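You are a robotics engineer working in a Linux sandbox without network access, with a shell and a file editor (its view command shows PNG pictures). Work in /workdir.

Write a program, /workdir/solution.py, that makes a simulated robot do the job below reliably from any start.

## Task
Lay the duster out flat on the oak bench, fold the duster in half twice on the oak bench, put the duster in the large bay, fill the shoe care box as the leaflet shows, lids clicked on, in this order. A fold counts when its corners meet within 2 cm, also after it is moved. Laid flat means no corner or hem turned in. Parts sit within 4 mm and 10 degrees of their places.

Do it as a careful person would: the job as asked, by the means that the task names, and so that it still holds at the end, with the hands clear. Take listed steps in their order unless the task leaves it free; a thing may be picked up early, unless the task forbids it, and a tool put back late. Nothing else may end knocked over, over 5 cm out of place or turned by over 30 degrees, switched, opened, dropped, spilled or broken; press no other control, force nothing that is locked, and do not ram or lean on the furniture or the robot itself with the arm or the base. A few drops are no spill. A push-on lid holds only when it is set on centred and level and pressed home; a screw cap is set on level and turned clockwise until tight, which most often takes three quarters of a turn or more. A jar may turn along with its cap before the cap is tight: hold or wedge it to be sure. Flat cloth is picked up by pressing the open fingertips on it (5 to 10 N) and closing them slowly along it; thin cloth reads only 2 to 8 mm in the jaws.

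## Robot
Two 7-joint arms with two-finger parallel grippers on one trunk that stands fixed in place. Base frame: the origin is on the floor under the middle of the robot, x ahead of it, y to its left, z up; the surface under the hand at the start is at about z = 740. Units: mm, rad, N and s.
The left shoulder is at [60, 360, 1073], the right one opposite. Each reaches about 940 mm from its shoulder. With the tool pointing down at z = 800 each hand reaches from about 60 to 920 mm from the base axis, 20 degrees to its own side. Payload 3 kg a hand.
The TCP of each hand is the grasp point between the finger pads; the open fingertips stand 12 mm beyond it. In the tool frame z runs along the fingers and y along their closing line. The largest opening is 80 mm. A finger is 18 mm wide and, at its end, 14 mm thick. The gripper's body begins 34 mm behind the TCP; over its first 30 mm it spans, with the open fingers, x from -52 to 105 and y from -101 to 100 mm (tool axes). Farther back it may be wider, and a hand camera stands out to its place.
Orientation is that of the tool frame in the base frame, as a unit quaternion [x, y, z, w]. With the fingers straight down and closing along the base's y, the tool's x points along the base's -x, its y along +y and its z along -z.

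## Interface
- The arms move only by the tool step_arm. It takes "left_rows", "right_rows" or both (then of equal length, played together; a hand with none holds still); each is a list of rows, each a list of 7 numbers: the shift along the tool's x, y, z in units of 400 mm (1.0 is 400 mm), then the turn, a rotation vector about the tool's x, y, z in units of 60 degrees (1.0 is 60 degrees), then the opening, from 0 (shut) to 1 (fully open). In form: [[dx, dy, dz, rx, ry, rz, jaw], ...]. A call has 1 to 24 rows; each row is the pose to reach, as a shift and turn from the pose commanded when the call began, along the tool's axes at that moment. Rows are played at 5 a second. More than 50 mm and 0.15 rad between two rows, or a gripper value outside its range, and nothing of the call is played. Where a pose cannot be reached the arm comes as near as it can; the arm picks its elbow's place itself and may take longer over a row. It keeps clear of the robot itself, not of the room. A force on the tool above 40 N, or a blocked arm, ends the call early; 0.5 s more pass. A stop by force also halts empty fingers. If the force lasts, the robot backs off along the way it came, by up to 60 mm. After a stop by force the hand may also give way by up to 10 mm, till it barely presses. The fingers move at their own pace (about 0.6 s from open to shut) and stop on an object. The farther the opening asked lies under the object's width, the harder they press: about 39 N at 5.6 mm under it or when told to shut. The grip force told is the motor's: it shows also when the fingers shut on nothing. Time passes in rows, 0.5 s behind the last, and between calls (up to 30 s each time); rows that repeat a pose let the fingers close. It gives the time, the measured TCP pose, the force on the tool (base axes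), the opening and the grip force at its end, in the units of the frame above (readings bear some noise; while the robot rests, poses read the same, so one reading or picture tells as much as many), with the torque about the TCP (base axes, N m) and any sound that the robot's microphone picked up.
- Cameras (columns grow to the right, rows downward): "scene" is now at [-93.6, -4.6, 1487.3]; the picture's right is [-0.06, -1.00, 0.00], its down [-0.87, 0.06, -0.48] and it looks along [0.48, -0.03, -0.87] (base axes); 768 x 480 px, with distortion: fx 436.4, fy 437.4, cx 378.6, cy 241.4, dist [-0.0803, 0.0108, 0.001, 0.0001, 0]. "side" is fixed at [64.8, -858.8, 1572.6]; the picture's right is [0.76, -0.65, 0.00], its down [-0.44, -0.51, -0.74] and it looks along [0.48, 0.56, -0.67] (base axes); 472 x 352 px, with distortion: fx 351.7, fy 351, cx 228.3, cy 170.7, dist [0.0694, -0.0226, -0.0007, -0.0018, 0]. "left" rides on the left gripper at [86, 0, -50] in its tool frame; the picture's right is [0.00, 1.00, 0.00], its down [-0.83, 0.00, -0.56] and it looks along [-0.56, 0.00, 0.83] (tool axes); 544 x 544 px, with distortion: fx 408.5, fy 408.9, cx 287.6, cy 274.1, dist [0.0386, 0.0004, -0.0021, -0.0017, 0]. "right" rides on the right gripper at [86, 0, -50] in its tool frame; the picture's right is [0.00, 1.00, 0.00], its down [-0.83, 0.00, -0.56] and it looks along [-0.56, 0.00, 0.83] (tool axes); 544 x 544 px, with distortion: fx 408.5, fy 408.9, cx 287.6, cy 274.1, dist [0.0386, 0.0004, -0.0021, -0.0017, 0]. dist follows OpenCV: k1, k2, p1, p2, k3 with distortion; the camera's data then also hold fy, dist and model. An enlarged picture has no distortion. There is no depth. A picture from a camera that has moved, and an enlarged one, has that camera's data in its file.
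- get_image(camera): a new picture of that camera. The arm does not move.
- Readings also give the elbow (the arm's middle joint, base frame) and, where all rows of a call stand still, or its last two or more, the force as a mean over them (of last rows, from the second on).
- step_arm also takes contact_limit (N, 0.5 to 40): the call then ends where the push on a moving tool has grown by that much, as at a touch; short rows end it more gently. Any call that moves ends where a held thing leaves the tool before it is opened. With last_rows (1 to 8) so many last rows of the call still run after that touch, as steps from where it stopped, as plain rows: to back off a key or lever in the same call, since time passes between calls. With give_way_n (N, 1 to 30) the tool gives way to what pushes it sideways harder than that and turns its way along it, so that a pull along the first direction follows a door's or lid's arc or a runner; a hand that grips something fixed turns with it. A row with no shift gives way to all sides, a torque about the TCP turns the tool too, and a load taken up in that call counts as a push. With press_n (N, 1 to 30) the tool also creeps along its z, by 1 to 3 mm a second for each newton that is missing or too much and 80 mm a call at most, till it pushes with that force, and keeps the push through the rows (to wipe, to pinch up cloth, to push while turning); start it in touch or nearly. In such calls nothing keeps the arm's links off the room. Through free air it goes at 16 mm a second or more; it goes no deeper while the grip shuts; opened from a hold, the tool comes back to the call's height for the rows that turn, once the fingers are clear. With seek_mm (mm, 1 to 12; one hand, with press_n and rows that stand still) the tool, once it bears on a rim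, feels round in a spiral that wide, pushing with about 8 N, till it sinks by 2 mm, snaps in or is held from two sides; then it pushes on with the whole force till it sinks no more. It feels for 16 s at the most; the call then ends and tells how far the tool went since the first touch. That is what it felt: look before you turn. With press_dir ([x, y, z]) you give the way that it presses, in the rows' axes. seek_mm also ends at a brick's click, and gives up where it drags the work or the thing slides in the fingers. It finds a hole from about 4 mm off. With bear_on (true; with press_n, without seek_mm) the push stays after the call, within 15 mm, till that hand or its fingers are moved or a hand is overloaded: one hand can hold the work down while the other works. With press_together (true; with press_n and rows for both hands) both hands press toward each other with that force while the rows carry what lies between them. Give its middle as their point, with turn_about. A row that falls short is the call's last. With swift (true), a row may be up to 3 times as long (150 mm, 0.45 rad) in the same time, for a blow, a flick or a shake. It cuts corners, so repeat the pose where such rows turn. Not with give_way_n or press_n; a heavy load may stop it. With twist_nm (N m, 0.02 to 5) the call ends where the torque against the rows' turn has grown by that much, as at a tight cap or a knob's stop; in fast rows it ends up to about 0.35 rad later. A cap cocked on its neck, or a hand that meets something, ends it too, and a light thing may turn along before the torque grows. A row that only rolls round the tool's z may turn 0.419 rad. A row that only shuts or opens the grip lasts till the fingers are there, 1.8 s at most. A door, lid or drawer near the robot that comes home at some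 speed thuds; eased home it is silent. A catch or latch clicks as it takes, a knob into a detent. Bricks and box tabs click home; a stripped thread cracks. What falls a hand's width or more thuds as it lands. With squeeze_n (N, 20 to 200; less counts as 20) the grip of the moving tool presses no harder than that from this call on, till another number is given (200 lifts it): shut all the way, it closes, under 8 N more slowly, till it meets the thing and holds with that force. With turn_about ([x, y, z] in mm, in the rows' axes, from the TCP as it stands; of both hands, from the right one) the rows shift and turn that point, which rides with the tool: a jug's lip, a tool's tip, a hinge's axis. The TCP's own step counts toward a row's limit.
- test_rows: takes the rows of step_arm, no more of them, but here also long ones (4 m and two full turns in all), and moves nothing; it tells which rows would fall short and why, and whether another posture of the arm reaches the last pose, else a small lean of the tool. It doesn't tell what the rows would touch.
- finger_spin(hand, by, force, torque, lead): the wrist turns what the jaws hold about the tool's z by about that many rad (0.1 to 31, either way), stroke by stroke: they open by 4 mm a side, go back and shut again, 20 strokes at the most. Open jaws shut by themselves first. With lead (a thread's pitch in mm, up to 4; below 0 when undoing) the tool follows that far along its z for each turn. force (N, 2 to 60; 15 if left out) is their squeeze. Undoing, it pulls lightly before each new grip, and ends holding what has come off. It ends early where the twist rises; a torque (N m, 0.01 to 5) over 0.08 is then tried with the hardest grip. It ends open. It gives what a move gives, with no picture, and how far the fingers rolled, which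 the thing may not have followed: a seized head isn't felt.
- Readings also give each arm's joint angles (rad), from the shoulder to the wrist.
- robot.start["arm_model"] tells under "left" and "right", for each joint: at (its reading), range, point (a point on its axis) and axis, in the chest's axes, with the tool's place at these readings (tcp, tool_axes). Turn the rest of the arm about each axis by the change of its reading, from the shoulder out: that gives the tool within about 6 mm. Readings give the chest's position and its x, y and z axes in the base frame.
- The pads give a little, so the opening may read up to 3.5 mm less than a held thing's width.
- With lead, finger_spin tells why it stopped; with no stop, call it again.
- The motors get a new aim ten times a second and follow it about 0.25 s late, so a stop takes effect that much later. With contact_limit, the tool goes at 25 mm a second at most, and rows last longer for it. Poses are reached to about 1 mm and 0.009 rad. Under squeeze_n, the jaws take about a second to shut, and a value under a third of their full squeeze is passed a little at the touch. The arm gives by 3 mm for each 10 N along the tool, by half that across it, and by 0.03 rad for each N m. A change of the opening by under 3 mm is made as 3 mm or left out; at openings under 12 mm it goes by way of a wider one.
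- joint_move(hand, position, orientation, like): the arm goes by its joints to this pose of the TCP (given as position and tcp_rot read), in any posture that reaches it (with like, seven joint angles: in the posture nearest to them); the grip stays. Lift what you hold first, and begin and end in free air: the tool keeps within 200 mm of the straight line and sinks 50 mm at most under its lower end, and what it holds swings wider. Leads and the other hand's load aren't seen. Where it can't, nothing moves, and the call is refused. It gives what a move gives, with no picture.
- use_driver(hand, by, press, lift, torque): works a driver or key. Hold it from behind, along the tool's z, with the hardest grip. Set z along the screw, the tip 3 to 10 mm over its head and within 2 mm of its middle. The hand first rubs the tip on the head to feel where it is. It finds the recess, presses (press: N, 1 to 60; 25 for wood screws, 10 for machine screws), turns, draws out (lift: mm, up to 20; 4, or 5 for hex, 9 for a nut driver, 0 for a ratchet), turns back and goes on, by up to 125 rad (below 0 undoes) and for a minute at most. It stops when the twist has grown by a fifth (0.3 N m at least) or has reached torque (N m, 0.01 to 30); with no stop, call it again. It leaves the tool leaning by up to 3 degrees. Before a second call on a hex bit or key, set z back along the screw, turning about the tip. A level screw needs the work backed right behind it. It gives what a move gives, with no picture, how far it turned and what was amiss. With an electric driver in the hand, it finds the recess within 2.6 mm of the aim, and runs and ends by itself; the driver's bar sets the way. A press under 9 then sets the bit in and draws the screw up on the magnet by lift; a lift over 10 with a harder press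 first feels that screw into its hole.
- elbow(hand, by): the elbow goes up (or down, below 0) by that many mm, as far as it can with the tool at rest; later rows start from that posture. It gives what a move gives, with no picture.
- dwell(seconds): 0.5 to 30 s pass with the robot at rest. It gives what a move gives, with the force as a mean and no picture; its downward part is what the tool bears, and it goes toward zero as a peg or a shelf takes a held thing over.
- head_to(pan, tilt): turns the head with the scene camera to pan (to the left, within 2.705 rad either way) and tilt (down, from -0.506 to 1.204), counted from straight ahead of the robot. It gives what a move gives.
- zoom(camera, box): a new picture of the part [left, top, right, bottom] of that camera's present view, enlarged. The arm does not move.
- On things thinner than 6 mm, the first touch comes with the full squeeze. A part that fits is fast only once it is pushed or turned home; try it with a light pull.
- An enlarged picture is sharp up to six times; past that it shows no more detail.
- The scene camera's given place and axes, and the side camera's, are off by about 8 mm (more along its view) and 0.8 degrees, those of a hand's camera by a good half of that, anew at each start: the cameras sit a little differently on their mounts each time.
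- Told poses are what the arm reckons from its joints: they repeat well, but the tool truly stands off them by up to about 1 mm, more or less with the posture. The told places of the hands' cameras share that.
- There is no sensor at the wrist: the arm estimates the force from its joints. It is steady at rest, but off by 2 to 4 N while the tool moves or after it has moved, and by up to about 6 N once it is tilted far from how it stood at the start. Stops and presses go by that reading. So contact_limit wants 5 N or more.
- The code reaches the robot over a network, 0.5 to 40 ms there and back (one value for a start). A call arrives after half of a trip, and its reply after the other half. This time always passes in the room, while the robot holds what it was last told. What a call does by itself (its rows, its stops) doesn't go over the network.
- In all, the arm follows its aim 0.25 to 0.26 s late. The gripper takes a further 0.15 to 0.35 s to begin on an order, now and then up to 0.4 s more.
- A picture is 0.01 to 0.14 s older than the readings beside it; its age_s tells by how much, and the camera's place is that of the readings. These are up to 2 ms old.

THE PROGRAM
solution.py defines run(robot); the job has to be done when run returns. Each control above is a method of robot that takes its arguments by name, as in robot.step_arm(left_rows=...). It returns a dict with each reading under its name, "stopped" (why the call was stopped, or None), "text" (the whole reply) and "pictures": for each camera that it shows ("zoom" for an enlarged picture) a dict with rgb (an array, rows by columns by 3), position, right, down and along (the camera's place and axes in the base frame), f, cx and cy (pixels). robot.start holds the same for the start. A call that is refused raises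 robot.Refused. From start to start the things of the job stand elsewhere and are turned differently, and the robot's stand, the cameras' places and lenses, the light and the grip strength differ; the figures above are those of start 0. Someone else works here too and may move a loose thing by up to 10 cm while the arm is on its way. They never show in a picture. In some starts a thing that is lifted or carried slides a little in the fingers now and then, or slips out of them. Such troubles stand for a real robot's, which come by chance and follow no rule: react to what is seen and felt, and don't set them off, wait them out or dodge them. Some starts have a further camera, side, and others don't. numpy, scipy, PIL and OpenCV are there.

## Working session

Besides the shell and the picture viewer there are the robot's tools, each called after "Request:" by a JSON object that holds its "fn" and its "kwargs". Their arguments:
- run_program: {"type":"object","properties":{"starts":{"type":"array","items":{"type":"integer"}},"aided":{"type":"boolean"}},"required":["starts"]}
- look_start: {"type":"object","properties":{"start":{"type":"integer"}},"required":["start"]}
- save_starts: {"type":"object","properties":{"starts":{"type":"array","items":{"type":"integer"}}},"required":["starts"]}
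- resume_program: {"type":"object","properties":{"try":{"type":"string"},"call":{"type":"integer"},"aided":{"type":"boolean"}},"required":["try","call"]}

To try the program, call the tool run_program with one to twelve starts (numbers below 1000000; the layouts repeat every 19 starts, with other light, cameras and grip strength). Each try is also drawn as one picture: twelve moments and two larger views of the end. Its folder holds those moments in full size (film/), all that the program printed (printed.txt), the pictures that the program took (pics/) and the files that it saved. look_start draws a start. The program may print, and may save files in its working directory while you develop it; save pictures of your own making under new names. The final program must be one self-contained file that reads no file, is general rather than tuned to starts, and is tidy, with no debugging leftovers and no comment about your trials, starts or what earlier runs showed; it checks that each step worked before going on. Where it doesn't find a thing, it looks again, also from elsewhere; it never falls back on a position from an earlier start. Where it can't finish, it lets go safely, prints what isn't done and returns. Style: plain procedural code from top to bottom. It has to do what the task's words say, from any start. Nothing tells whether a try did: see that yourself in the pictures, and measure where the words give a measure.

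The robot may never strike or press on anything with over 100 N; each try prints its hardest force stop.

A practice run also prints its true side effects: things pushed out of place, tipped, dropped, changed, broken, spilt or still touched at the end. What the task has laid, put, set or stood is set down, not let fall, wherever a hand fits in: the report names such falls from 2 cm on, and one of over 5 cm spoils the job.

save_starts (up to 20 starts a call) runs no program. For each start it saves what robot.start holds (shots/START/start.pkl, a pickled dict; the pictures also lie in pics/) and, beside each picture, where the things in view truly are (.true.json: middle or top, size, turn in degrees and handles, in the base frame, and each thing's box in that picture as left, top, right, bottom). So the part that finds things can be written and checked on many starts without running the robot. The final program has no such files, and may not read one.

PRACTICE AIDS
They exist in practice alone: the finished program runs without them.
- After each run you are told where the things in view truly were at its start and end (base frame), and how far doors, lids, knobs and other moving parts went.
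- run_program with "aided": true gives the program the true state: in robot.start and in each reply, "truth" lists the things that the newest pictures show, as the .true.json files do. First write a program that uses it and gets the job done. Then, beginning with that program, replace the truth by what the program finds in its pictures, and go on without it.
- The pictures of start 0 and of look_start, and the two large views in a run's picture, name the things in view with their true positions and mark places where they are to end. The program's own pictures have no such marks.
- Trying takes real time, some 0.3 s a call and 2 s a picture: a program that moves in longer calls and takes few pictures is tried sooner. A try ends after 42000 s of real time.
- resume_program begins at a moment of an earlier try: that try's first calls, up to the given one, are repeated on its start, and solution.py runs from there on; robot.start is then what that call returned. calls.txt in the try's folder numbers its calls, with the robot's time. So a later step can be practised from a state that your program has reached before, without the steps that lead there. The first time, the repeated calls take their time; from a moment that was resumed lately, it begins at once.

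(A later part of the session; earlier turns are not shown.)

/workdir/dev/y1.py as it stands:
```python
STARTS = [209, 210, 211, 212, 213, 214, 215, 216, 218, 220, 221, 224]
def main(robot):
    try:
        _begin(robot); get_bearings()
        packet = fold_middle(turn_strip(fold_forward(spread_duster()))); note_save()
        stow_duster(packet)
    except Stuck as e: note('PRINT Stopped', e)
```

```bash
cd /workdir && wc -l src/* dev/hook.py dev/y1.py && cat src/d_work.py
```

```text
  197 src/a_core.py
  143 src/b_see.py
  330 src/c_find.py
  165 src/d_outline.py
  339 src/d_work.py
  218 src/e_parts.py
   51 src/f_run.py
   88 dev/hook.py
    7 dev/y1.py
 1538 total


# ---------------------------------------------------------------- handling the duster

def has_cloth(hand):
    return now.jaw[hand] == 0 and opening(hand) > 0.6


def carry(ways, step=45.0):
    """A move with cloth in the hands."""
    go(ways, step)
    if any(not has_cloth(hand) or np.linalg.norm(position(hand) - way[-1][0]) > 15 for hand, way in ways.items()):
        raise Stuck('the duster slipped or caught')


def rolled(turn, way, degrees):
    """The rotation with the finger on the side of a bearing lowered."""
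    return Rot.from_rotvec(np.radians(degrees) * unit(way + 90)) * turn


def drawn_back(p, turn):
    """The rotation, tipped so that the wrist stays clear of the trunk."""
    return Rot.from_rotvec([0, np.arcsin(np.clip((380 - p[0]) / 210, 0, 0.65)), 0]) * turn


def touch_down(grips, jaw, height):
    travel({hand: [(at(p, BENCH + 60), leaned(hand, p, turn), jaw)] for hand, (p, turn) in grips.items()})
    go({hand: [(at(p, BENCH + height), None, None)] for hand, (p, _) in grips.items()}, step=25)


def let_fall(hands, jaw, lift=100):
    """Opens the fingers on the bench and rises."""
    play({hand: [(position(hand) + lift * t * UP, now.turn[hand], jaw) for t in (0, 0, 0.2, 0.6, 1)] for hand in hands})


def pinched(hands, thinnest=0.6):
    """Whether all these hands have a hem; if not, they let go again."""
    if any(now.reading[hand + '_gripper_force'] < 25 for hand in hands):
        stay(hands, 2, 0, squeeze_n=60)
    note('pinched', [(hand, position(hand), opening(hand)) for hand in hands])
    if all(thinnest < opening(hand) < 14 for hand in hands):
        return rise(hands, 4)
    let_fall(hands, 40)
    return False


def pinch(grips, jaw=40, height=16):
    """Presses the open fingertips on the cloth and closes them along it."""
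    touch_down(grips, jaw, height)
    play({hand: [(position(hand), now.turn[hand], wide) for wide in [jaw] * (height - 13) + [0]] for hand in grips},
         press_n=7, squeeze_n=60)
    return pinched(list(grips))


def work_place():
    """The middle of the far hem of a duster that is spread between the box and the tray."""
    right, left = placed(BOX_RIM[:, :3], now.box)[:, 1].max() + 165, now.tray[:, 1].min() - 180
    x = min(now.edge + 305, max(660, now.edge + 285), now.leaflet[0] - 100)
    return np.array([x, min(max(40, right), left), BENCH])


def raised_tip(hand, first, tip):
    """A tip of the outline in a first picture, found again by a hand's camera and placed at its true height."""
    pic = picture(hand)
    note_keep(hand[0], pic)
    rim = outline(pic, tip.at, 110)
    best, least = tip, 12.0
    for other in tips(rim) if rim is not None else []:
        slopes = [(view['at'] - t.at) / (view['at'][2] - t.at[2]) for view, t in ((first, tip), (pic, other))]
        gap, closing = other.at - tip.at, slopes[0] - slopes[1]
        height = np.clip(gap @ closing / (closing @ closing + 0.02), 0, 25)
        miss = np.linalg.norm(gap - height * closing)
        if miss < least and abs(wrap(other.inward - tip.inward)) < 40:
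            other.at = other.at + height * slopes[1]
            other.inward += wrap(tip.inward - other.inward) / 2
            best, least = other, miss
    note_corner('tip %s %s' % (_fmt([least, best.inward, *best.hems]), _fmt([tip.flaw, tip.inward])), best.at)
    return best


def take_corner(hand, way, across):
    """Pinches the corner that sticks out farthest along a bearing: across its first hem, or else by its point."""
    for deeper in (0, 0, 2, 3):
        pic, rim = look_at_duster()
        found = [tip for tip in tips(rim) if tip.flaw < 6] or tips(rim)
        if not found:
            break
        tip = max(found, key=lambda tip: tip.at @ unit(way) - 5 * tip.flaw)
        turn = leaned(hand, tip.at, facing(tip.inward + (-45 if across else 90)))
        travel({hand: [(at(tip.at, BENCH + 160), turn, 40)]})
        travel({hand: [(at(tip.at, BENCH + 105), None, None)]})
        tip = raised_tip(hand, pic, tip)
        if across:
            heading = tip.hems[0] - 8
            if pinch({hand: (tip.at + 14 * unit(heading) + (11 + deeper) * unit(heading + 90), facing(heading))}):
                return
        elif pinch({hand: (tip.at + (11 + deeper) * unit(tip.inward), facing(tip.inward + 90))}):
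            return
        park(hand)
    raise Stuck('no corner of the duster could be picked up')


def lay_out(headings):
    """Hangs the duster from two corners, pulls their hem taut and draws it over the bench's edge onto the bench."""
    far, y, _ = work_place()

    def held_at(x, half, z):
        return {hand: (p, drawn_back(p, facing(headings[hand])), None)
                for hand in HANDS for p in [np.array([x, y + SIDE[hand] * half, BENCH + z])]}

    x = now.edge + 130
    carry(together({hand: (position(hand) + 120 * UP, None, None) for hand in HANDS},
                   held_at(x, 92, 355), held_at(x, 107, 355)), 38)
    go(together(held_at(x, 146, 355)), step=10, contact_limit=7)
    half = apart(position('left'), position('right')) / 2 - 3
    note('span', 2 * half + 6)
    way = [(now.edge - 25, 355), (now.edge - 25, 245), (now.edge + 30, 160), (now.edge + 110, 90), (far - 60, 55), (far, 22)]
    carry(together(*(held_at(x, half, z) for x, z in way)), 32)
    let_fall(HANDS, 36)
    now.duster = np.array([far - 135, y, BENCH])


def smooth_corner(hand, way):
    """Presses down the ridge that a hand has left beneath it in a hem which faces along a bearing."""
    p, out = at(position(hand), BENCH), unit(way)
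    go({hand: [(p + 11 * out + z * UP, None, 0) for z in (50, 30)]})
    go({hand: [(p + 5 * out + 24 * UP, None, None), (p + out + 14 * UP, None, None)]}, step=4)
    stay([hand], 3, press_n=6)
    move(hand, p + 110 * UP, jaw=60)


def spread_duster():
    """Lays the duster out flat and gives its outline."""
    take_corner('left', -45, across=False)
    p = position('left')
    carry({'left': [(p + 70 * UP, None, None), (at(p + [30, 155, 0], BENCH + 110), facing(-70), None)]}, 35)
    take_corner('right', -105, across=True)
    lay_out({'left': 68, 'right': 65})
    smooth_corner('right', -25)
    park(*HANDS)
    flat = folded_as(DUSTER, DUSTER, 2)
    if flat is None:
        raise Stuck('the duster does not lie flat')
    return flat


def fold_forward(flat):
    """Folds the near half onto the far one and gives the strip's outline."""
    for deeper in (0, 1, 2):
        near_right, far_right, far_left, near_left = flat.corners
        way = bearing(near_left - near_right) - 90
        corners, ahead = {'left': near_left, 'right': near_right}, unit(way)
        inward = {hand: way - 90 * SIDE[hand] for hand in HANDS}
        travel({hand: [(at(p + 25 * ahead, BENCH + 140), facing(inward[hand]), 40)] for hand, p in corners.items()})
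        corners = {hand: corner_seen(hand, p, (way, inward[hand])) for hand, p in corners.items()}
        if all(p is not None for p in corners.values()) and pinch(
                {hand: (p + (12 + deeper) * ahead + 15 * unit(inward[hand]), facing(inward[hand])) for hand, p in corners.items()}):
            break
        park(*HANDS)
        flat = folded_as(DUSTER, DUSTER, 4) or flat
    else:
        raise Stuck("the duster's hem could not be picked up")

    def arc(corners, share):
        middle, across = (corners['left'] + corners['right']) / 2, unit(bearing(corners['left'] - corners['right']))
        ends = {hand: middle + SIDE[hand] * half * across - 25 * unit(bearing(across) - 90) for hand in HANDS}
        return {hand: [(at(start[hand] * (1 - t) + end * t, BENCH + 15 + 6 * t + 105 * abs(np.sin(np.pi * t)) ** 0.9), None, None)
                       for t in share] for hand, end in ends.items()}

    # The pinch has drawn the whole duster nearer, so its far corners are looked at again on the way.
    start = {hand: position(hand) for hand in HANDS}
    half = apart(*start.values()) / 2 + 1.5
    corners = {'left': far_left - 17 * ahead, 'right': far_right - 17 * ahead}
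    carry(arc(corners, np.arange(1, 14) / 16))
    for hand, p in corners.items():
        seen = corner_seen(hand, p, (way + 180, inward[hand]), 3, 35)
        note('guess', hand, None if seen is None else p - seen)
        corners[hand] = p if seen is None or apart(p, seen) > 25 else seen
    carry(arc(corners, np.arange(14, 17) / 16))

    # The fingers have left ridges in the hem, which they stroke out toward the corners and press flat.
    stay(HANDS, 2, 36)
    go({hand: [(position(hand) + 45 * ahead - 9 * unit(inward[hand]) - 2 * UP, None, None)] for hand in HANDS}, step=10)
    stay(HANDS, 5, press_n=7)
    park(*HANDS)
    now.duster = now.duster + 55 * ahead
    strip = folded_as(DUSTER / 2 - 2, DUSTER, 4)
    if strip is None:
        raise Stuck('the first fold is not even')
    return strip


def slide_duster(shape, goal, heading, turn):
    """Slides and turns the folded duster on the bench under the right hand's fingertips."""
    travel({'right': [(at(shape.middle, BENCH + 110), facing(heading), 80)]})
    move('right', at(shape.middle, BENCH + 23), step=30)
    stay(['right'], 5, press_n=7)
    note('slide from', position('right')[2], force('right')[2], turn)
    p, rows = position('right'), min(20, int(max(abs(turn) / 6, apart(shape.middle, goal) / 18)) + 2)
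    play({'right': [(p + at(goal - shape.middle, 0) * t, facing(heading + turn * min(1, t / 0.85)), 80)
                    for t in np.linspace(0, 1, rows + 1)]}, press_n=7)
    rise(['right'], 70)
    park('right')
    now.duster = goal


def turn_strip(strip):
    """Turns the strip so that it points away from the robot, with its fold on the right."""
    off = strip.yaw - 90
    for _ in range(4):
        slide_duster(strip, work_place() - [125, 0, 0], off + 90, -off)
        strip = folded_as(DUSTER, DUSTER / 2 - 2, 4)
        if strip is None:
            raise Stuck('the first fold has come apart')
        off = strip.yaw
        if abs(off) < 8 and apart(strip.middle, work_place() - [125, 0, 0]) < 40:
            break
    return strip


def fold_middle(strip):
    """Lifts the strip by its middle, so that its halves hang together, lays them down and gives the outline."""
    jaw, staged, press = ((80, False, 6), (80, True, 6), (56, True, 6), (56, False, 5), (80, True, 9), (68, True, 4))[variant() % 6]
    note('M', jaw, staged, press, 'true-est', (np.mean(true_things('duster')[0]['own_corners'], 0) - strip.middle)[0])
    way, width = strip.yaw, strip.sides[1::2].mean()
    middle = strip.middle + (width / 2 - 72) * unit(way + 90)
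    touch_down({hand: (middle + 52.5 * unit(way + 90 * SIDE[hand]), facing(way - 90 * SIDE[hand], 10)) for hand in HANDS}, jaw, 21)
    play({hand: [(position(hand), now.turn[hand], wide) for wide in [jaw] * 6 + [24 * staged]] for hand in HANDS},
         press_n=press, squeeze_n=60)
    note('closed', [(position(hand)[2], opening(hand), force(hand)[2]) for hand in HANDS])
    if staged or max(opening(hand) for hand in HANDS) > 14:
        go({hand: [(at(position(hand), BENCH + 20), None, max(24, opening(hand)))] for hand in HANDS})
        stay(HANDS, 2, 0, squeeze_n=60)
    note_hand('left', 'closed2')
    if not pinched(HANDS):
        raise Stuck("the duster's middle could not be picked up")
    half = apart(position('left'), position('right')) / 2

    def held_at(middle, z, way=0.0):
        return {hand: (p, drawn_back(p, facing(way - 90 * SIDE[hand], 10)), None)
                for hand in HANDS for p in [at(middle + half * unit(way + 90 * SIDE[hand]), BENCH + z)]}

    middle, top, ahead = (position('left') + position('right')) / 2, work_place() + [20, 0, 0], unit(0)
    carry(together(held_at(middle, 90, way), held_at(middle, 165, way), *[held_at(top, 165)] * 4), 25)
    note_hand('left', 'hang'); note([opening(hand) for hand in HANDS])
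    way = [(25, 135), (70, 100), (120, 60), (160, 36), (185, 28)]
    carry(together(*(held_at(top - back * ahead, z) for back, z in way)), 18)
    note_hand('left', 'landed2')
    if variant() >= 6:
        stay(HANDS, 2, 36)
        go({hand: [(position(hand) - 55 * ahead - 2 * UP, None, None)] for hand in HANDS}, step=10)
    let_fall(HANDS, 36)
    go({hand: [(position(hand) + [0, 30 * SIDE[hand], 40], None, 80)] for hand in HANDS})
    park(*HANDS)
    now.duster = at(top - 150 * ahead, BENCH)
    return packet_seen(0)


def packet_seen(yaw):
    packet = folded_as(DUSTER / 2, DUSTER / 2 + 2, 8, yaw)
    if packet is None:
        raise Stuck('the duster does not lie folded in four')
    return packet


def beside_bay(packet, distance):
    """Slides the folded duster to a distance from the bay's middle, its fold toward it; gives its outline there."""
    for _ in range(4):
        bay, yaw = placed(BAY, now.box)[0], now.box[3] + 90
        way = next((way for way in yaw + np.arange(20) if (bay + distance * unit(way))[0] + 76 * np.abs(unit(way)).sum()
                    < now.leaflet[0] - 12), yaw + 20)
        if apart(packet.middle, bay + distance * unit(way)) < 14 and abs(way - packet.yaw) < 7:
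            break
        slide_duster(packet, bay + distance * unit(way), 25 - (way - packet.yaw) / 2, way - packet.yaw)
        packet = packet_seen(way)
    return packet


def take_by_fold(packet):
    """Pinches the crest of the second fold without pressing on it; tells whether both its layers are held."""
    fold, way = (packet.corners[0] + packet.corners[3]) / 2, packet.yaw
    for deeper, thinnest in ((0, 0.6), (2, 0.6), (4, 0.6)):
        travel({'right': [(at(fold, BENCH + 120), facing(way - 90), 30)]})
        pic = picture('right')
        note_keep('r', pic)
        rim = outline(pic, fold, 110, 8, strict=True)
        line = None if rim is None else hem(rim, fold, way + 90, -45, 45)
        if line is None:
            break
        note('spine', crossing(line, (fold, unit(way))) - fold, bearing(line[1]) - way - 90)
        fold = crossing(line, (fold, unit(way)))
        touch_down({'right': (fold + (8 + deeper) * unit(way), rolled(facing(way - 90), way + 180, 3))}, 30, 20 - deeper / 2)
        stay(['right'], 2, 0, squeeze_n=60)
        if pinched(['right'], thinnest):
            return True
    park('right')
    return False


def square_packet(packet):
    """Tugs the folded duster by the crest of its fold, which draws its layers even, and gives its outline."""
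    for _ in range(3):
        packet = beside_bay(packet, 242)
        if take_by_fold(packet):
            p, out = position('right'), -unit(packet.yaw)
            carry({'right': [(p + 5 * out + 35 * UP, None, None), (p + 18 * out + 35 * UP, None, None), (p + 22 * out - 2 * UP, None, None)]}, 12)
            let_fall(['right'], 30)
            park('right')
            return packet_seen(packet.yaw)
        packet = packet_seen(packet.yaw)
    raise Stuck('the folded duster could not be picked up')


def stow_duster(packet):
    """Draws the folded duster by its fold over the wall of the large bay and lays it inside."""
    for _ in range(3):
        packet = beside_bay(packet, 222)
        if take_by_fold(packet):
            break
        packet = packet_seen(packet.yaw)
    else:
        raise Stuck('the folded duster could not be picked up')

    def over_bay(y, z, share):
        way = now.box[3] + 90 + share * (packet.yaw - now.box[3] - 90)
        return at(placed(BAY, now.box)[0] + y * unit(way), BENCH + z), facing(way - 90), None

    carry({'right': [(at(position('right') - 10 * unit(packet.yaw), BENCH + 50), facing(packet.yaw - 90), None),
                     over_bay(105, 75, 1)]}, 22)
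    if place_seen(picture('right'), now.box) is None:
        now.box = max((now.box, 0.3), spot_box(close_up(now.box, 260), now.box, 220), key=lambda found: found[1])[0]
        note('box moved', now.box)
    carry({'right': [over_bay(*point) for point in ((50, 75, 1), (5, 57, 0.7), (-46, 41, 0.3), (-66, 29, 0))]}, 22)
    let_fall(['right'], 30)
    park('right')
    _dev.yaw = now.box[3] + 90
    find_box()
    if not duster_in_bay():
        raise Stuck('the duster does not lie inside the bay')
```

```bash
cd /workdir && cat dev/cl.sh && cat dev/y1.py && cat src/f_run.py
```

```text
#!/bin/bash
# usage: cl.sh run [extra pattern] [from pattern] [width]: compact cloth log
for d in $(ls -d /workdir/runs/$1_start* | sort -V); do echo -n "== ${d##*start}: "; sed -n "/${3:-.}/,/=====/p" $d/log.txt | grep -E "SPREAD|FOLD1|OPEN|PRINT S|pinched|Error|box moved|stopped|${2:-zzz}" | sed -E 's/^[0-9]*\|[0-9]* //; s/\.0+\b//g' | sed -E 's/pinched \[\[(right|left),\[[^]]*,([0-9.]*)\],([0-9.]*)\]\]/P\1 z\2 o\3/; s/pinched .*\],([0-9.]*)\],.*\],([0-9.]*)\]\]/P \1 \2/; s/OPEN ([0-9.]*) \[\[.*\]\] /OPEN \1 /; s/\[\[[123][0-9]*,[0-9]*,[0-9]*,[0-9]*\],/(/; s/  TEXT stopped in row ([0-9]*) \((.*) hand\): (.{14}).*/STOP \2 \3/; s/\[74.,74.\]//; s/ z7[45][0-9] / /; s/SPREAD /S/' | awk '{printf "%s; ", $0} END {print ""}' | cut -c1-${4:-900}; done
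STARTS = [209, 210, 211, 212, 213, 214, 215, 216, 218, 220, 221, 224]
def main(robot):
    try:
        _begin(robot); get_bearings()
        packet = fold_middle(turn_strip(fold_forward(spread_duster()))); note_save()
        stow_duster(packet)
    except Stuck as e: note('PRINT Stopped', e)


# ---------------------------------------------------------------- the job

def get_bearings():
    for pan, tilt in ((0.0, 0.9), (0.08, 0.85), (-0.08, 0.95)):
        now.mount = {camera: np.zeros(6) for camera in (*HANDS, 'scene')}
        try:
            return survey(pan, tilt)
        except Stuck as trouble:
            note('survey', trouble)
            last = trouble
    raise last


def stand_clear():
    """Lowers what a hand still holds till it bears on something, lets go and takes the hands away."""
    for hand in HANDS:
        if now.jaw[hand] == 0 and opening(hand) > 0.6:
            move(hand, at(position(hand), BENCH + 25), step=5, contact_limit=6)
        stay([hand], 3, min(80, opening(hand) + 16))
    for hand in HANDS:
        move(hand, at(position(hand), max(position(hand)[2], BENCH + 200)))
        move(hand, [520, 380 * SIDE[hand], BENCH + 340], facing(0))


def run(robot):
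    now.robot, now.reading, now.stowed = robot, robot.start, []
    now.turn, now.jaw = {hand: rotation(hand) for hand in HANDS}, {hand: opening(hand) for hand in HANDS}
    names = [(kind, colour) for kind in ('tin', 'lid') for colour in COLOURS]
    names += [('brush', 'brown'), ('dauber', 'cream'), ('dauber', 'black')]
    left_to_do = ['laying the duster flat', 'folding it', 'putting it in the bay'] + ['the %s %s' % name[::-1] for name in names]
    try:
        get_bearings()
        note('edge', now.edge, now.leaflet, work_place(), 'VARIANT', variant()); note_save()
        flat = spread_duster()
        left_to_do.pop(0); note_save()
        packet = square_packet(fold_back(turn_strip(fold_forward(flat))))
        left_to_do.pop(0); note_save()
        stow_duster(packet)
        left_to_do.pop(0); note_save()
        for name in names:
            note('=====', name)
            fill(name)
            left_to_do.pop(0); note_save()
        left_to_do += ['the %s %s' % name[::-1] for name in out_of_place()]
        left_to_do += [] if duster_in_bay() else ['putting the duster in the bay']
    except (Stuck, robot.Refused) as trouble:
        print('Stopped:', trouble)
    stand_clear()
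    print('Not done: ' + ', '.join(left_to_do) if left_to_do else 'All done.')
```

```bash
cd /workdir && dev/cl.sh 053 'M |closed|hang|landed2|slide from' . 2200
```

```text
== 209: Pleft z756.1 o1.9; Pright z754.3 o2.5; OPEN 0.99 (5,1]; STOP left the force on t; P 2.5 1.9; FOLD1 L[-4,-1,13] R[1,-2,2] (7,0]; slide from 754.8 7.9 90.4; FOLD1 L[1,-5,13] R[2,1,3] (6,0]; M 80 False 6 true-est 0.23; closed [[756.4,5,6],[756.2,4.9,6.3]]; closed2 [T[113,-19,4],3[111,-17,1],2[-115,-14,2],B[-112,-9,13]]; P 5 4.9; hang [T[12,-17,36],3[-6,-11,36],2[-8,11,20],B[-28,7,36]]; landed2 [T[117,-18,2],3[115,-16,1],2[118,13,2],B[104,0,1]]; S30/30[[3,-1,1],[-11,16,0],[3,29,1]] (21,-1]; slide from 756.5 8.1 84.5; S30/30[[3,-1,1],[-11,16,0],[3,29,1]] (10,83]; Pright z760.2 o2.2; bay S46/45[[-12,-14,3],[-1,15,0],[7,27,9]] [-72.6,-105.7] [144.7,93.7]; bay S46/45[[-12,-14,3],[-1,15,0],[7,27,9]] [-72.9,-105.3] [144.6,93.5]; bay S46/45[[-12,-14,3],[-1,15,0],[7,27,9]] [-69.6,-89] [104.9,94.3]; PRINT Stopped the duster does not lie inside the bay; 
== 210: Pleft z756.3 o2.2; Pright o2.3; OPEN 0.98 (9,-4]; P 2.3 2; FOLD1 L[-2,0,14] R[-3,-9,0] (5,-4]; slide from 754.4 7.2 94.2; FOLD1 L[-1,-3,14] R[10,-4,1] (7,0]; M 80 True 6 true-est -0.75; closed [[756.3,22.9,5.8],[755.5,22.3,6.7]]; closed2 [T[118,-18,2],3[111,-21,1],2[-116,-15,7],B[-111,-14,19]]; P 5.2 4; hang [T[10,-20,35],3[1,-17,37],2[-10,-8,32],B[-23,-9,39]]; landed2 [T[116,-17,2],3[113,-17,1],2[113,-8,1],B[95,-18,1]]; S21/21[[3,0,1],[-18,-1,0],[0,9,0]] (7,1]; slide from 756.2 7.5 97.5; S21/21[[3,-1,1],[-18,-2,0],[0,8,0]] (12,96]; Pright z759.4 o3.8; bay S8/8[[0,-2,2],[1,2,-1],[1,6,1]] [-74.3,-89.8] [95.3,89.6]; 
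== 211: Pleft z755.9 o1.9; Pright z753.9 o2.4; OPEN 0.99 (6,2]; P 2.4 2.4; FOLD1 L[-6,0,12] R[-2,-4,1] (5,1]; slide from 754.4 8 89.1; FOLD1 L[0,-7,12] R[5,-2,1] (7,0]; M 56 True 6 true-est 0.56; closed [[756.1,23.2,6],[755.6,24,5.9]]; closed2 [T[131,-2,2],3[127,-4,1],2[-128,-9,1],B[-117,-8,13]]; P 6.5 5.1; hang [T[7,-16,27],3[1,-6,17],2[-7,-10,17],B[-24,-11,37]]; landed2 [T[129,-2,3],3[129,-2,1],2[125,-9,1],B[101,-17,1]]; S32/32[[-1,0,2],[-29,-14,0],[-4,-7,0]] (10,-3]; slide from 758.3 3.6 85.2; S31/31[[-1,-1,3],[-28,-13,0],[-5,-6,0]] (10,76]; Pright z759.3 o3.2; bay S9/9[[-1,-2,1],[-6,-6,-3],[-1,-5,-2]] [-80,-81.8] [76.2,92]; 
== 212: Pleft z756.2 o1.7; Pright z753.3 o2.5; OPEN 0.99 (6,1]; P 2.5 2; FOLD1 L[-4,3,12] R[5,0,0] (6,0]; slide from 753.7 3.7 89.7; FOLD1 L[-3,-5,11] R[0,4,0] (10,0]; M 56 False 5 true-est 0.85; closed [[756.9,2.8,6.5],[755,4.2,3.6]]; closed2 [T[112,-31,1],3[127,-17,1],2[-132,-9,1],B[-132,-4,12]]; P 2.8 4.2; hang [T[8,-22,32],3[-21,43,3],2[-33,80,1],B[-43,11,26]]; landed2 [T[115,-29,1],3[150,52,1],2[164,80,1],B[103,16,1]]; OPEN 0.33 None; OPEN 0.33 None; PRINT Stopped the duster does not lie folded in four; 
== 213: Pleft z756.1 o2.9; Pright z753.9 o6.8; OPEN 0.75 None; OPEN 0.75 None; PRINT Stopped the duster does not lie flat; 
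== 214: Pleft z756.3 o2; Pright z753.4 o2.6; OPEN 0.99 (7,1]; P 2.6 3.8; FOLD1 L[-6,5,12] R[5,-1,0] (7,-1]; slide from 753.6 8.9 90.7; FOLD1 L[-5,-7,12] R[1,5,0] (12,-1]; M 68 True 4 true-est 1.2; closed [[756.4,21.8,4.3],[755.1,22,4]]; closed2 [T[119,-12,1],3[131,4,1],2[-115,-22,1],B[-119,-15,13]]; P 3.8 4.1; hang [T[12,-18,35],3[5,20,8],2[-10,-19,34],B[-22,-11,35]]; landed2 [T[117,-18,1],3[140,14,3],2[107,-22,1],B[86,-7,1]]; S58/58[[-25,-31,-2],[-55,-18,-2],[-35,-34,-2]] (21,-3]; slide from 755.8 6.4 85.6; S57/57[[-24,-30,-2],[-54,-18,-2],[-34,-34,-2]] (25,82]; S57/57[[-24,-30,-2],[-54,-18,-2],[-34,-34,-2]] (25,82]; PRINT Stopped the duster does not lie folded in four; 
== 215: Pleft z756.7 o1.8; Pright z754.1 o2.6; OPEN 0.99 (5,1]; P 2.3 1.8; FOLD1 L[-6,3,12] R[0,-2,1] (5,-3]; slide from 754.5 7.8 92.9; FOLD1 L[-3,-7,12] R[1,0,1] (6,0]; M 80 False 6 true-est -1.5; closed [[756.8,4.2,7.1],[755.7,4.2,8.7]]; closed2 [T[111,-18,1],3[113,-16,1],2[-117,-18,1],B[-115,-13,13]]; P 4.2 4.2; hang [T[14,-18,39],3[5,0,25],2[1,-6,22],B[-22,-8,37]]; landed2 [T[114,-18,1],3[125,-4,2],2[125,-3,1],B[84,-5,1]]; S40/40[[-21,-17,-2],[-40,-2,-2],[0,1,-2]] (11,1]; slide from 756.5 6 66.4; S40/40[[-22,-17,-2],[-40,0,-2],[0,1,-2]] (15,64]; Pright z759.6 o1.8; bay S38/38[[-29,-25,-5],[-23,-18,-5],[1,-2,-2]] [-81.1,-79.9] [105.9,100.7]; bay S38/38[[-29,-25,-5],[-23,-18,-5],[1,-2,-2]] [-80.2,-81.7] [106.1,100.8]; bay S38/38[[-29,-25,-5],[-23,-18,-5],[1,-2,-2]] [-73.8,-81.4] [80.1,90.8]; 
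== 216: Pleft z755.9 o1.9; Pright z753.8 o2.4; OPEN 0.98 (5,0]; P 2.4 1.9; FOLD1 L[-9,5,12] R[6,0,0] (8,-3]; slide from 754.5 5.5 92.6; FOLD1 L[-5,-9,12] R[0,6,0] (12,-1]; M 80 True 6 true-est 1.8; closed [[756.1,22.1,6.2],[755.7,23,4.7]]; closed2 [T[116,-19,1],3[115,-13,1],2[-115,-26,1],B[-116,-18,13]]; P 6.2 2.9; hang [T[16,-16,34],3[6,-4,33],2[2,-22,34],B[-22,-8,35]]; landed2 [T[117,-19,2],3[117,-10,3],2[115,-17,1],B[104,-9,1]]; S20/20[[-3,-6,0],[-7,-12,-3],[2,-20,-2]] (7,-6]; slide from 756.6 5.8 69.4; S20/20[[-3,-5,0],[-8,-13,-3],[2,-20,-2]] (12,62]; Pright z760.2 o2.9; bay S26/26[[-2,-7,0],[10,-15,-7],[18,-19,-3]] [-78.6,-100.3] [106,94.7]; bay S26/26[[-2,-7,0],[10,-15,-7],[18,-19,-3]] [-76.6,-99.5] [106,100.4]; bay S26/26[[-2,-7,0],[10,-15,-7],[18,-19,-3]] [-83.5,-84.3] [82.2,90.7]; 
== 218: Pleft z755.9 o1.8; Pright z754.2 o2.6; OPEN 0.99 (7,1]; P 2.4 2; FOLD1 L[-8,2,12] R[-2,-2,2] (6,-1]; slide from 754.7 6.9 91; FOLD1 L[-3,-8,12] R[2,-1,3] (7,0]; M 56 True 6 true-est 2.1; closed [[756.3,23.3,5.3],[755.9,23.1,8.1]]; closed2 [T[130,0,3],3[129,-2,1],2[-125,-11,1],B[-117,-9,12]]; P 4 4.8; hang [T[14,0,21],3[2,-1,17],2[-6,-8,18],B[-26,-10,36]]; landed2 [T[129,1,5],3[130,-1,1],2[125,-9,1],B[85,-6,1]]; S45/45[[-2,2,4],[-45,-1,0],[-5,-7,0]] (7,-3]; slide from 756.5 6.9 74.1; S44/44[[-1,1,3],[-44,-3,-1],[-4,-7,-1]] (7,71]; Pright z761.5 o3.5; bay S11/9[[-2,1,2],[-8,-4,-5],[-2,-5,-1]] [-76.6,-81.7] [89.2,72.5]; 
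== 220: Pleft z756.1 o1.7; Pright z753.5 o2.2; OPEN 0.99 (8,0]; STOP left the force on t; P 2.2 2; FOLD1 L[-1,-4,9] R[-1,-10,0] (5,-1]; slide from 754.5 1.7 91.3; FOLD1 L[3,-2,8] R[10,-1,0][750,741] (4,0]; M 56 False 5 true-est 0.74; closed [[756.4,9.5,4.7],[755.6,2,4.9]]; closed2 [T[126,-21,1],3[119,-22,1],2[-127,-22,9],B[-119,-22,16]]; P 9.5 2; hang [T[5,-23,28],3[-6,-9,16],2[-18,-14,19],B[-29,-20,37]]; landed2 [T[130,-18,3],3[132,-11,1],2[125,-20,1],B[98,-29,1]]; S38/38[[0,-8,1],[-31,-21,0],[-6,-11,0]] (11,5]; slide from 756.5 6.1 61.5; S38/38[[-2,-7,1],[-33,-20,0],[-7,-10,0]] (13,64]; Pright z760.4 o2; bay S37/37[[-28,-24,-1],[-26,-22,-2],[-1,-10,-2]] [-82.6,-78.9] [103.8,98.6]; bay S37/37[[-28,-24,-1],[-26,-22,-2],[-1,-10,-2]] [-81.7,-101.1] [103.6,98.5]; bay S37/37[[-28,-24,-1],[-26,-22,-2],[-1,-10,-2]] [-76.5,-80] [76.5,94.7]; 
== 221: Pleft z756.6 o1.9; Pright z753.4 o2.5; OPEN 0.99 (7,1]; P 2.5 1.9; FOLD1 L[-5,0,13] R[3,-3,0] (4,1]; slide from 753.8 9.1 88.9; FOLD1 L[-1,-6,12] R[3,4,0] (8,0]; M 80 True 9 true-est 0.31; closed [[756.6,24.1,8.7],[755.3,24.3,7.6]]; closed2 [T[116,-21,1],3[112,-17,1],2[-112,-24,1],B[-112,-19,13]]; P 6.5 4.2; hang [T[29,-27,46],3[18,-17,42],2[-8,-13,28],B[-19,-7,39]]; landed2 [T[115,-23,1],3[111,-19,1],2[114,-15,1],B[96,-17,1]]; S18/18[[2,-4,0],[-6,5,0],[11,8,0]] (4,4]; slide from 756.2 5.7 61.7; S18/18[[1,-4,0],[-7,4,0],[11,7,1]] (12,61]; Pright z759.7 o3.4; bay S8/8[[1,-3,1],[2,5,-1],[3,5,1]] [-77.4,-85.1] [103.3,87.5]; bay S8/8[[1,-3,1],[2,5,-1],[3,5,1]] [-76.2,-101.1] [105.4,97.3]; bay S8/8[[1,-3,1],[2,5,-1],[3,5,1]] [-71.5,-76.5] [79.8,90.1]; 
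== 224: Pleft z756.4 o0; Pleft z756.2 o1.7; Pright o2.5; OPEN 1 (6,-3]; P 2.5 1.9; FOLD1 L[-3,3,12] R[4,-1,0] (7,-2]; slide from 754.3 8.3 92.4; FOLD1 L[-3,-4,12] R[-1,5,0] (10,-1]; M 68 True 4 true-est 0.90; closed [[756.6,22.8,4.3],[755.7,23.6,4.2]]; closed2 [T[119,-13,1],3[125,-3,1],2[-114,-21,1],B[-117,-16,13]]; P 4.2 3.6; hang [T[16,-15,36],3[3,3,20],2[-2,-20,34],B[-23,-12,35]]; landed2 [T[118,-15,1],3[123,-2,1],2[109,-21,1],B[98,-22,1]]; S25/25[[-13,-15,0],[-19,-16,-3],[-9,-15,-2]] (13,0]; slide from 756.2 6.1 68.8; S25/25[[-13,-16,0],[-19,-16,-3],[-9,-16,-2]] (10,67]; Pright z763 o3.6; bay S18/18[[-12,-14,-1],[-10,-13,-4],[-7,-15,-2]] [-78.9,-99.4] [107.3,100.7]; bay S18/18[[-12,-14,-1],[-10,-13,-4],[-7,-15,-2]] [-78.6,-98.9] [107.3,101]; bay S18/18[[-12,-14,-1],[-10,-13,-4],[-7,-15,-2]] [-75.6,-81.1] [76.5,74]; 
```

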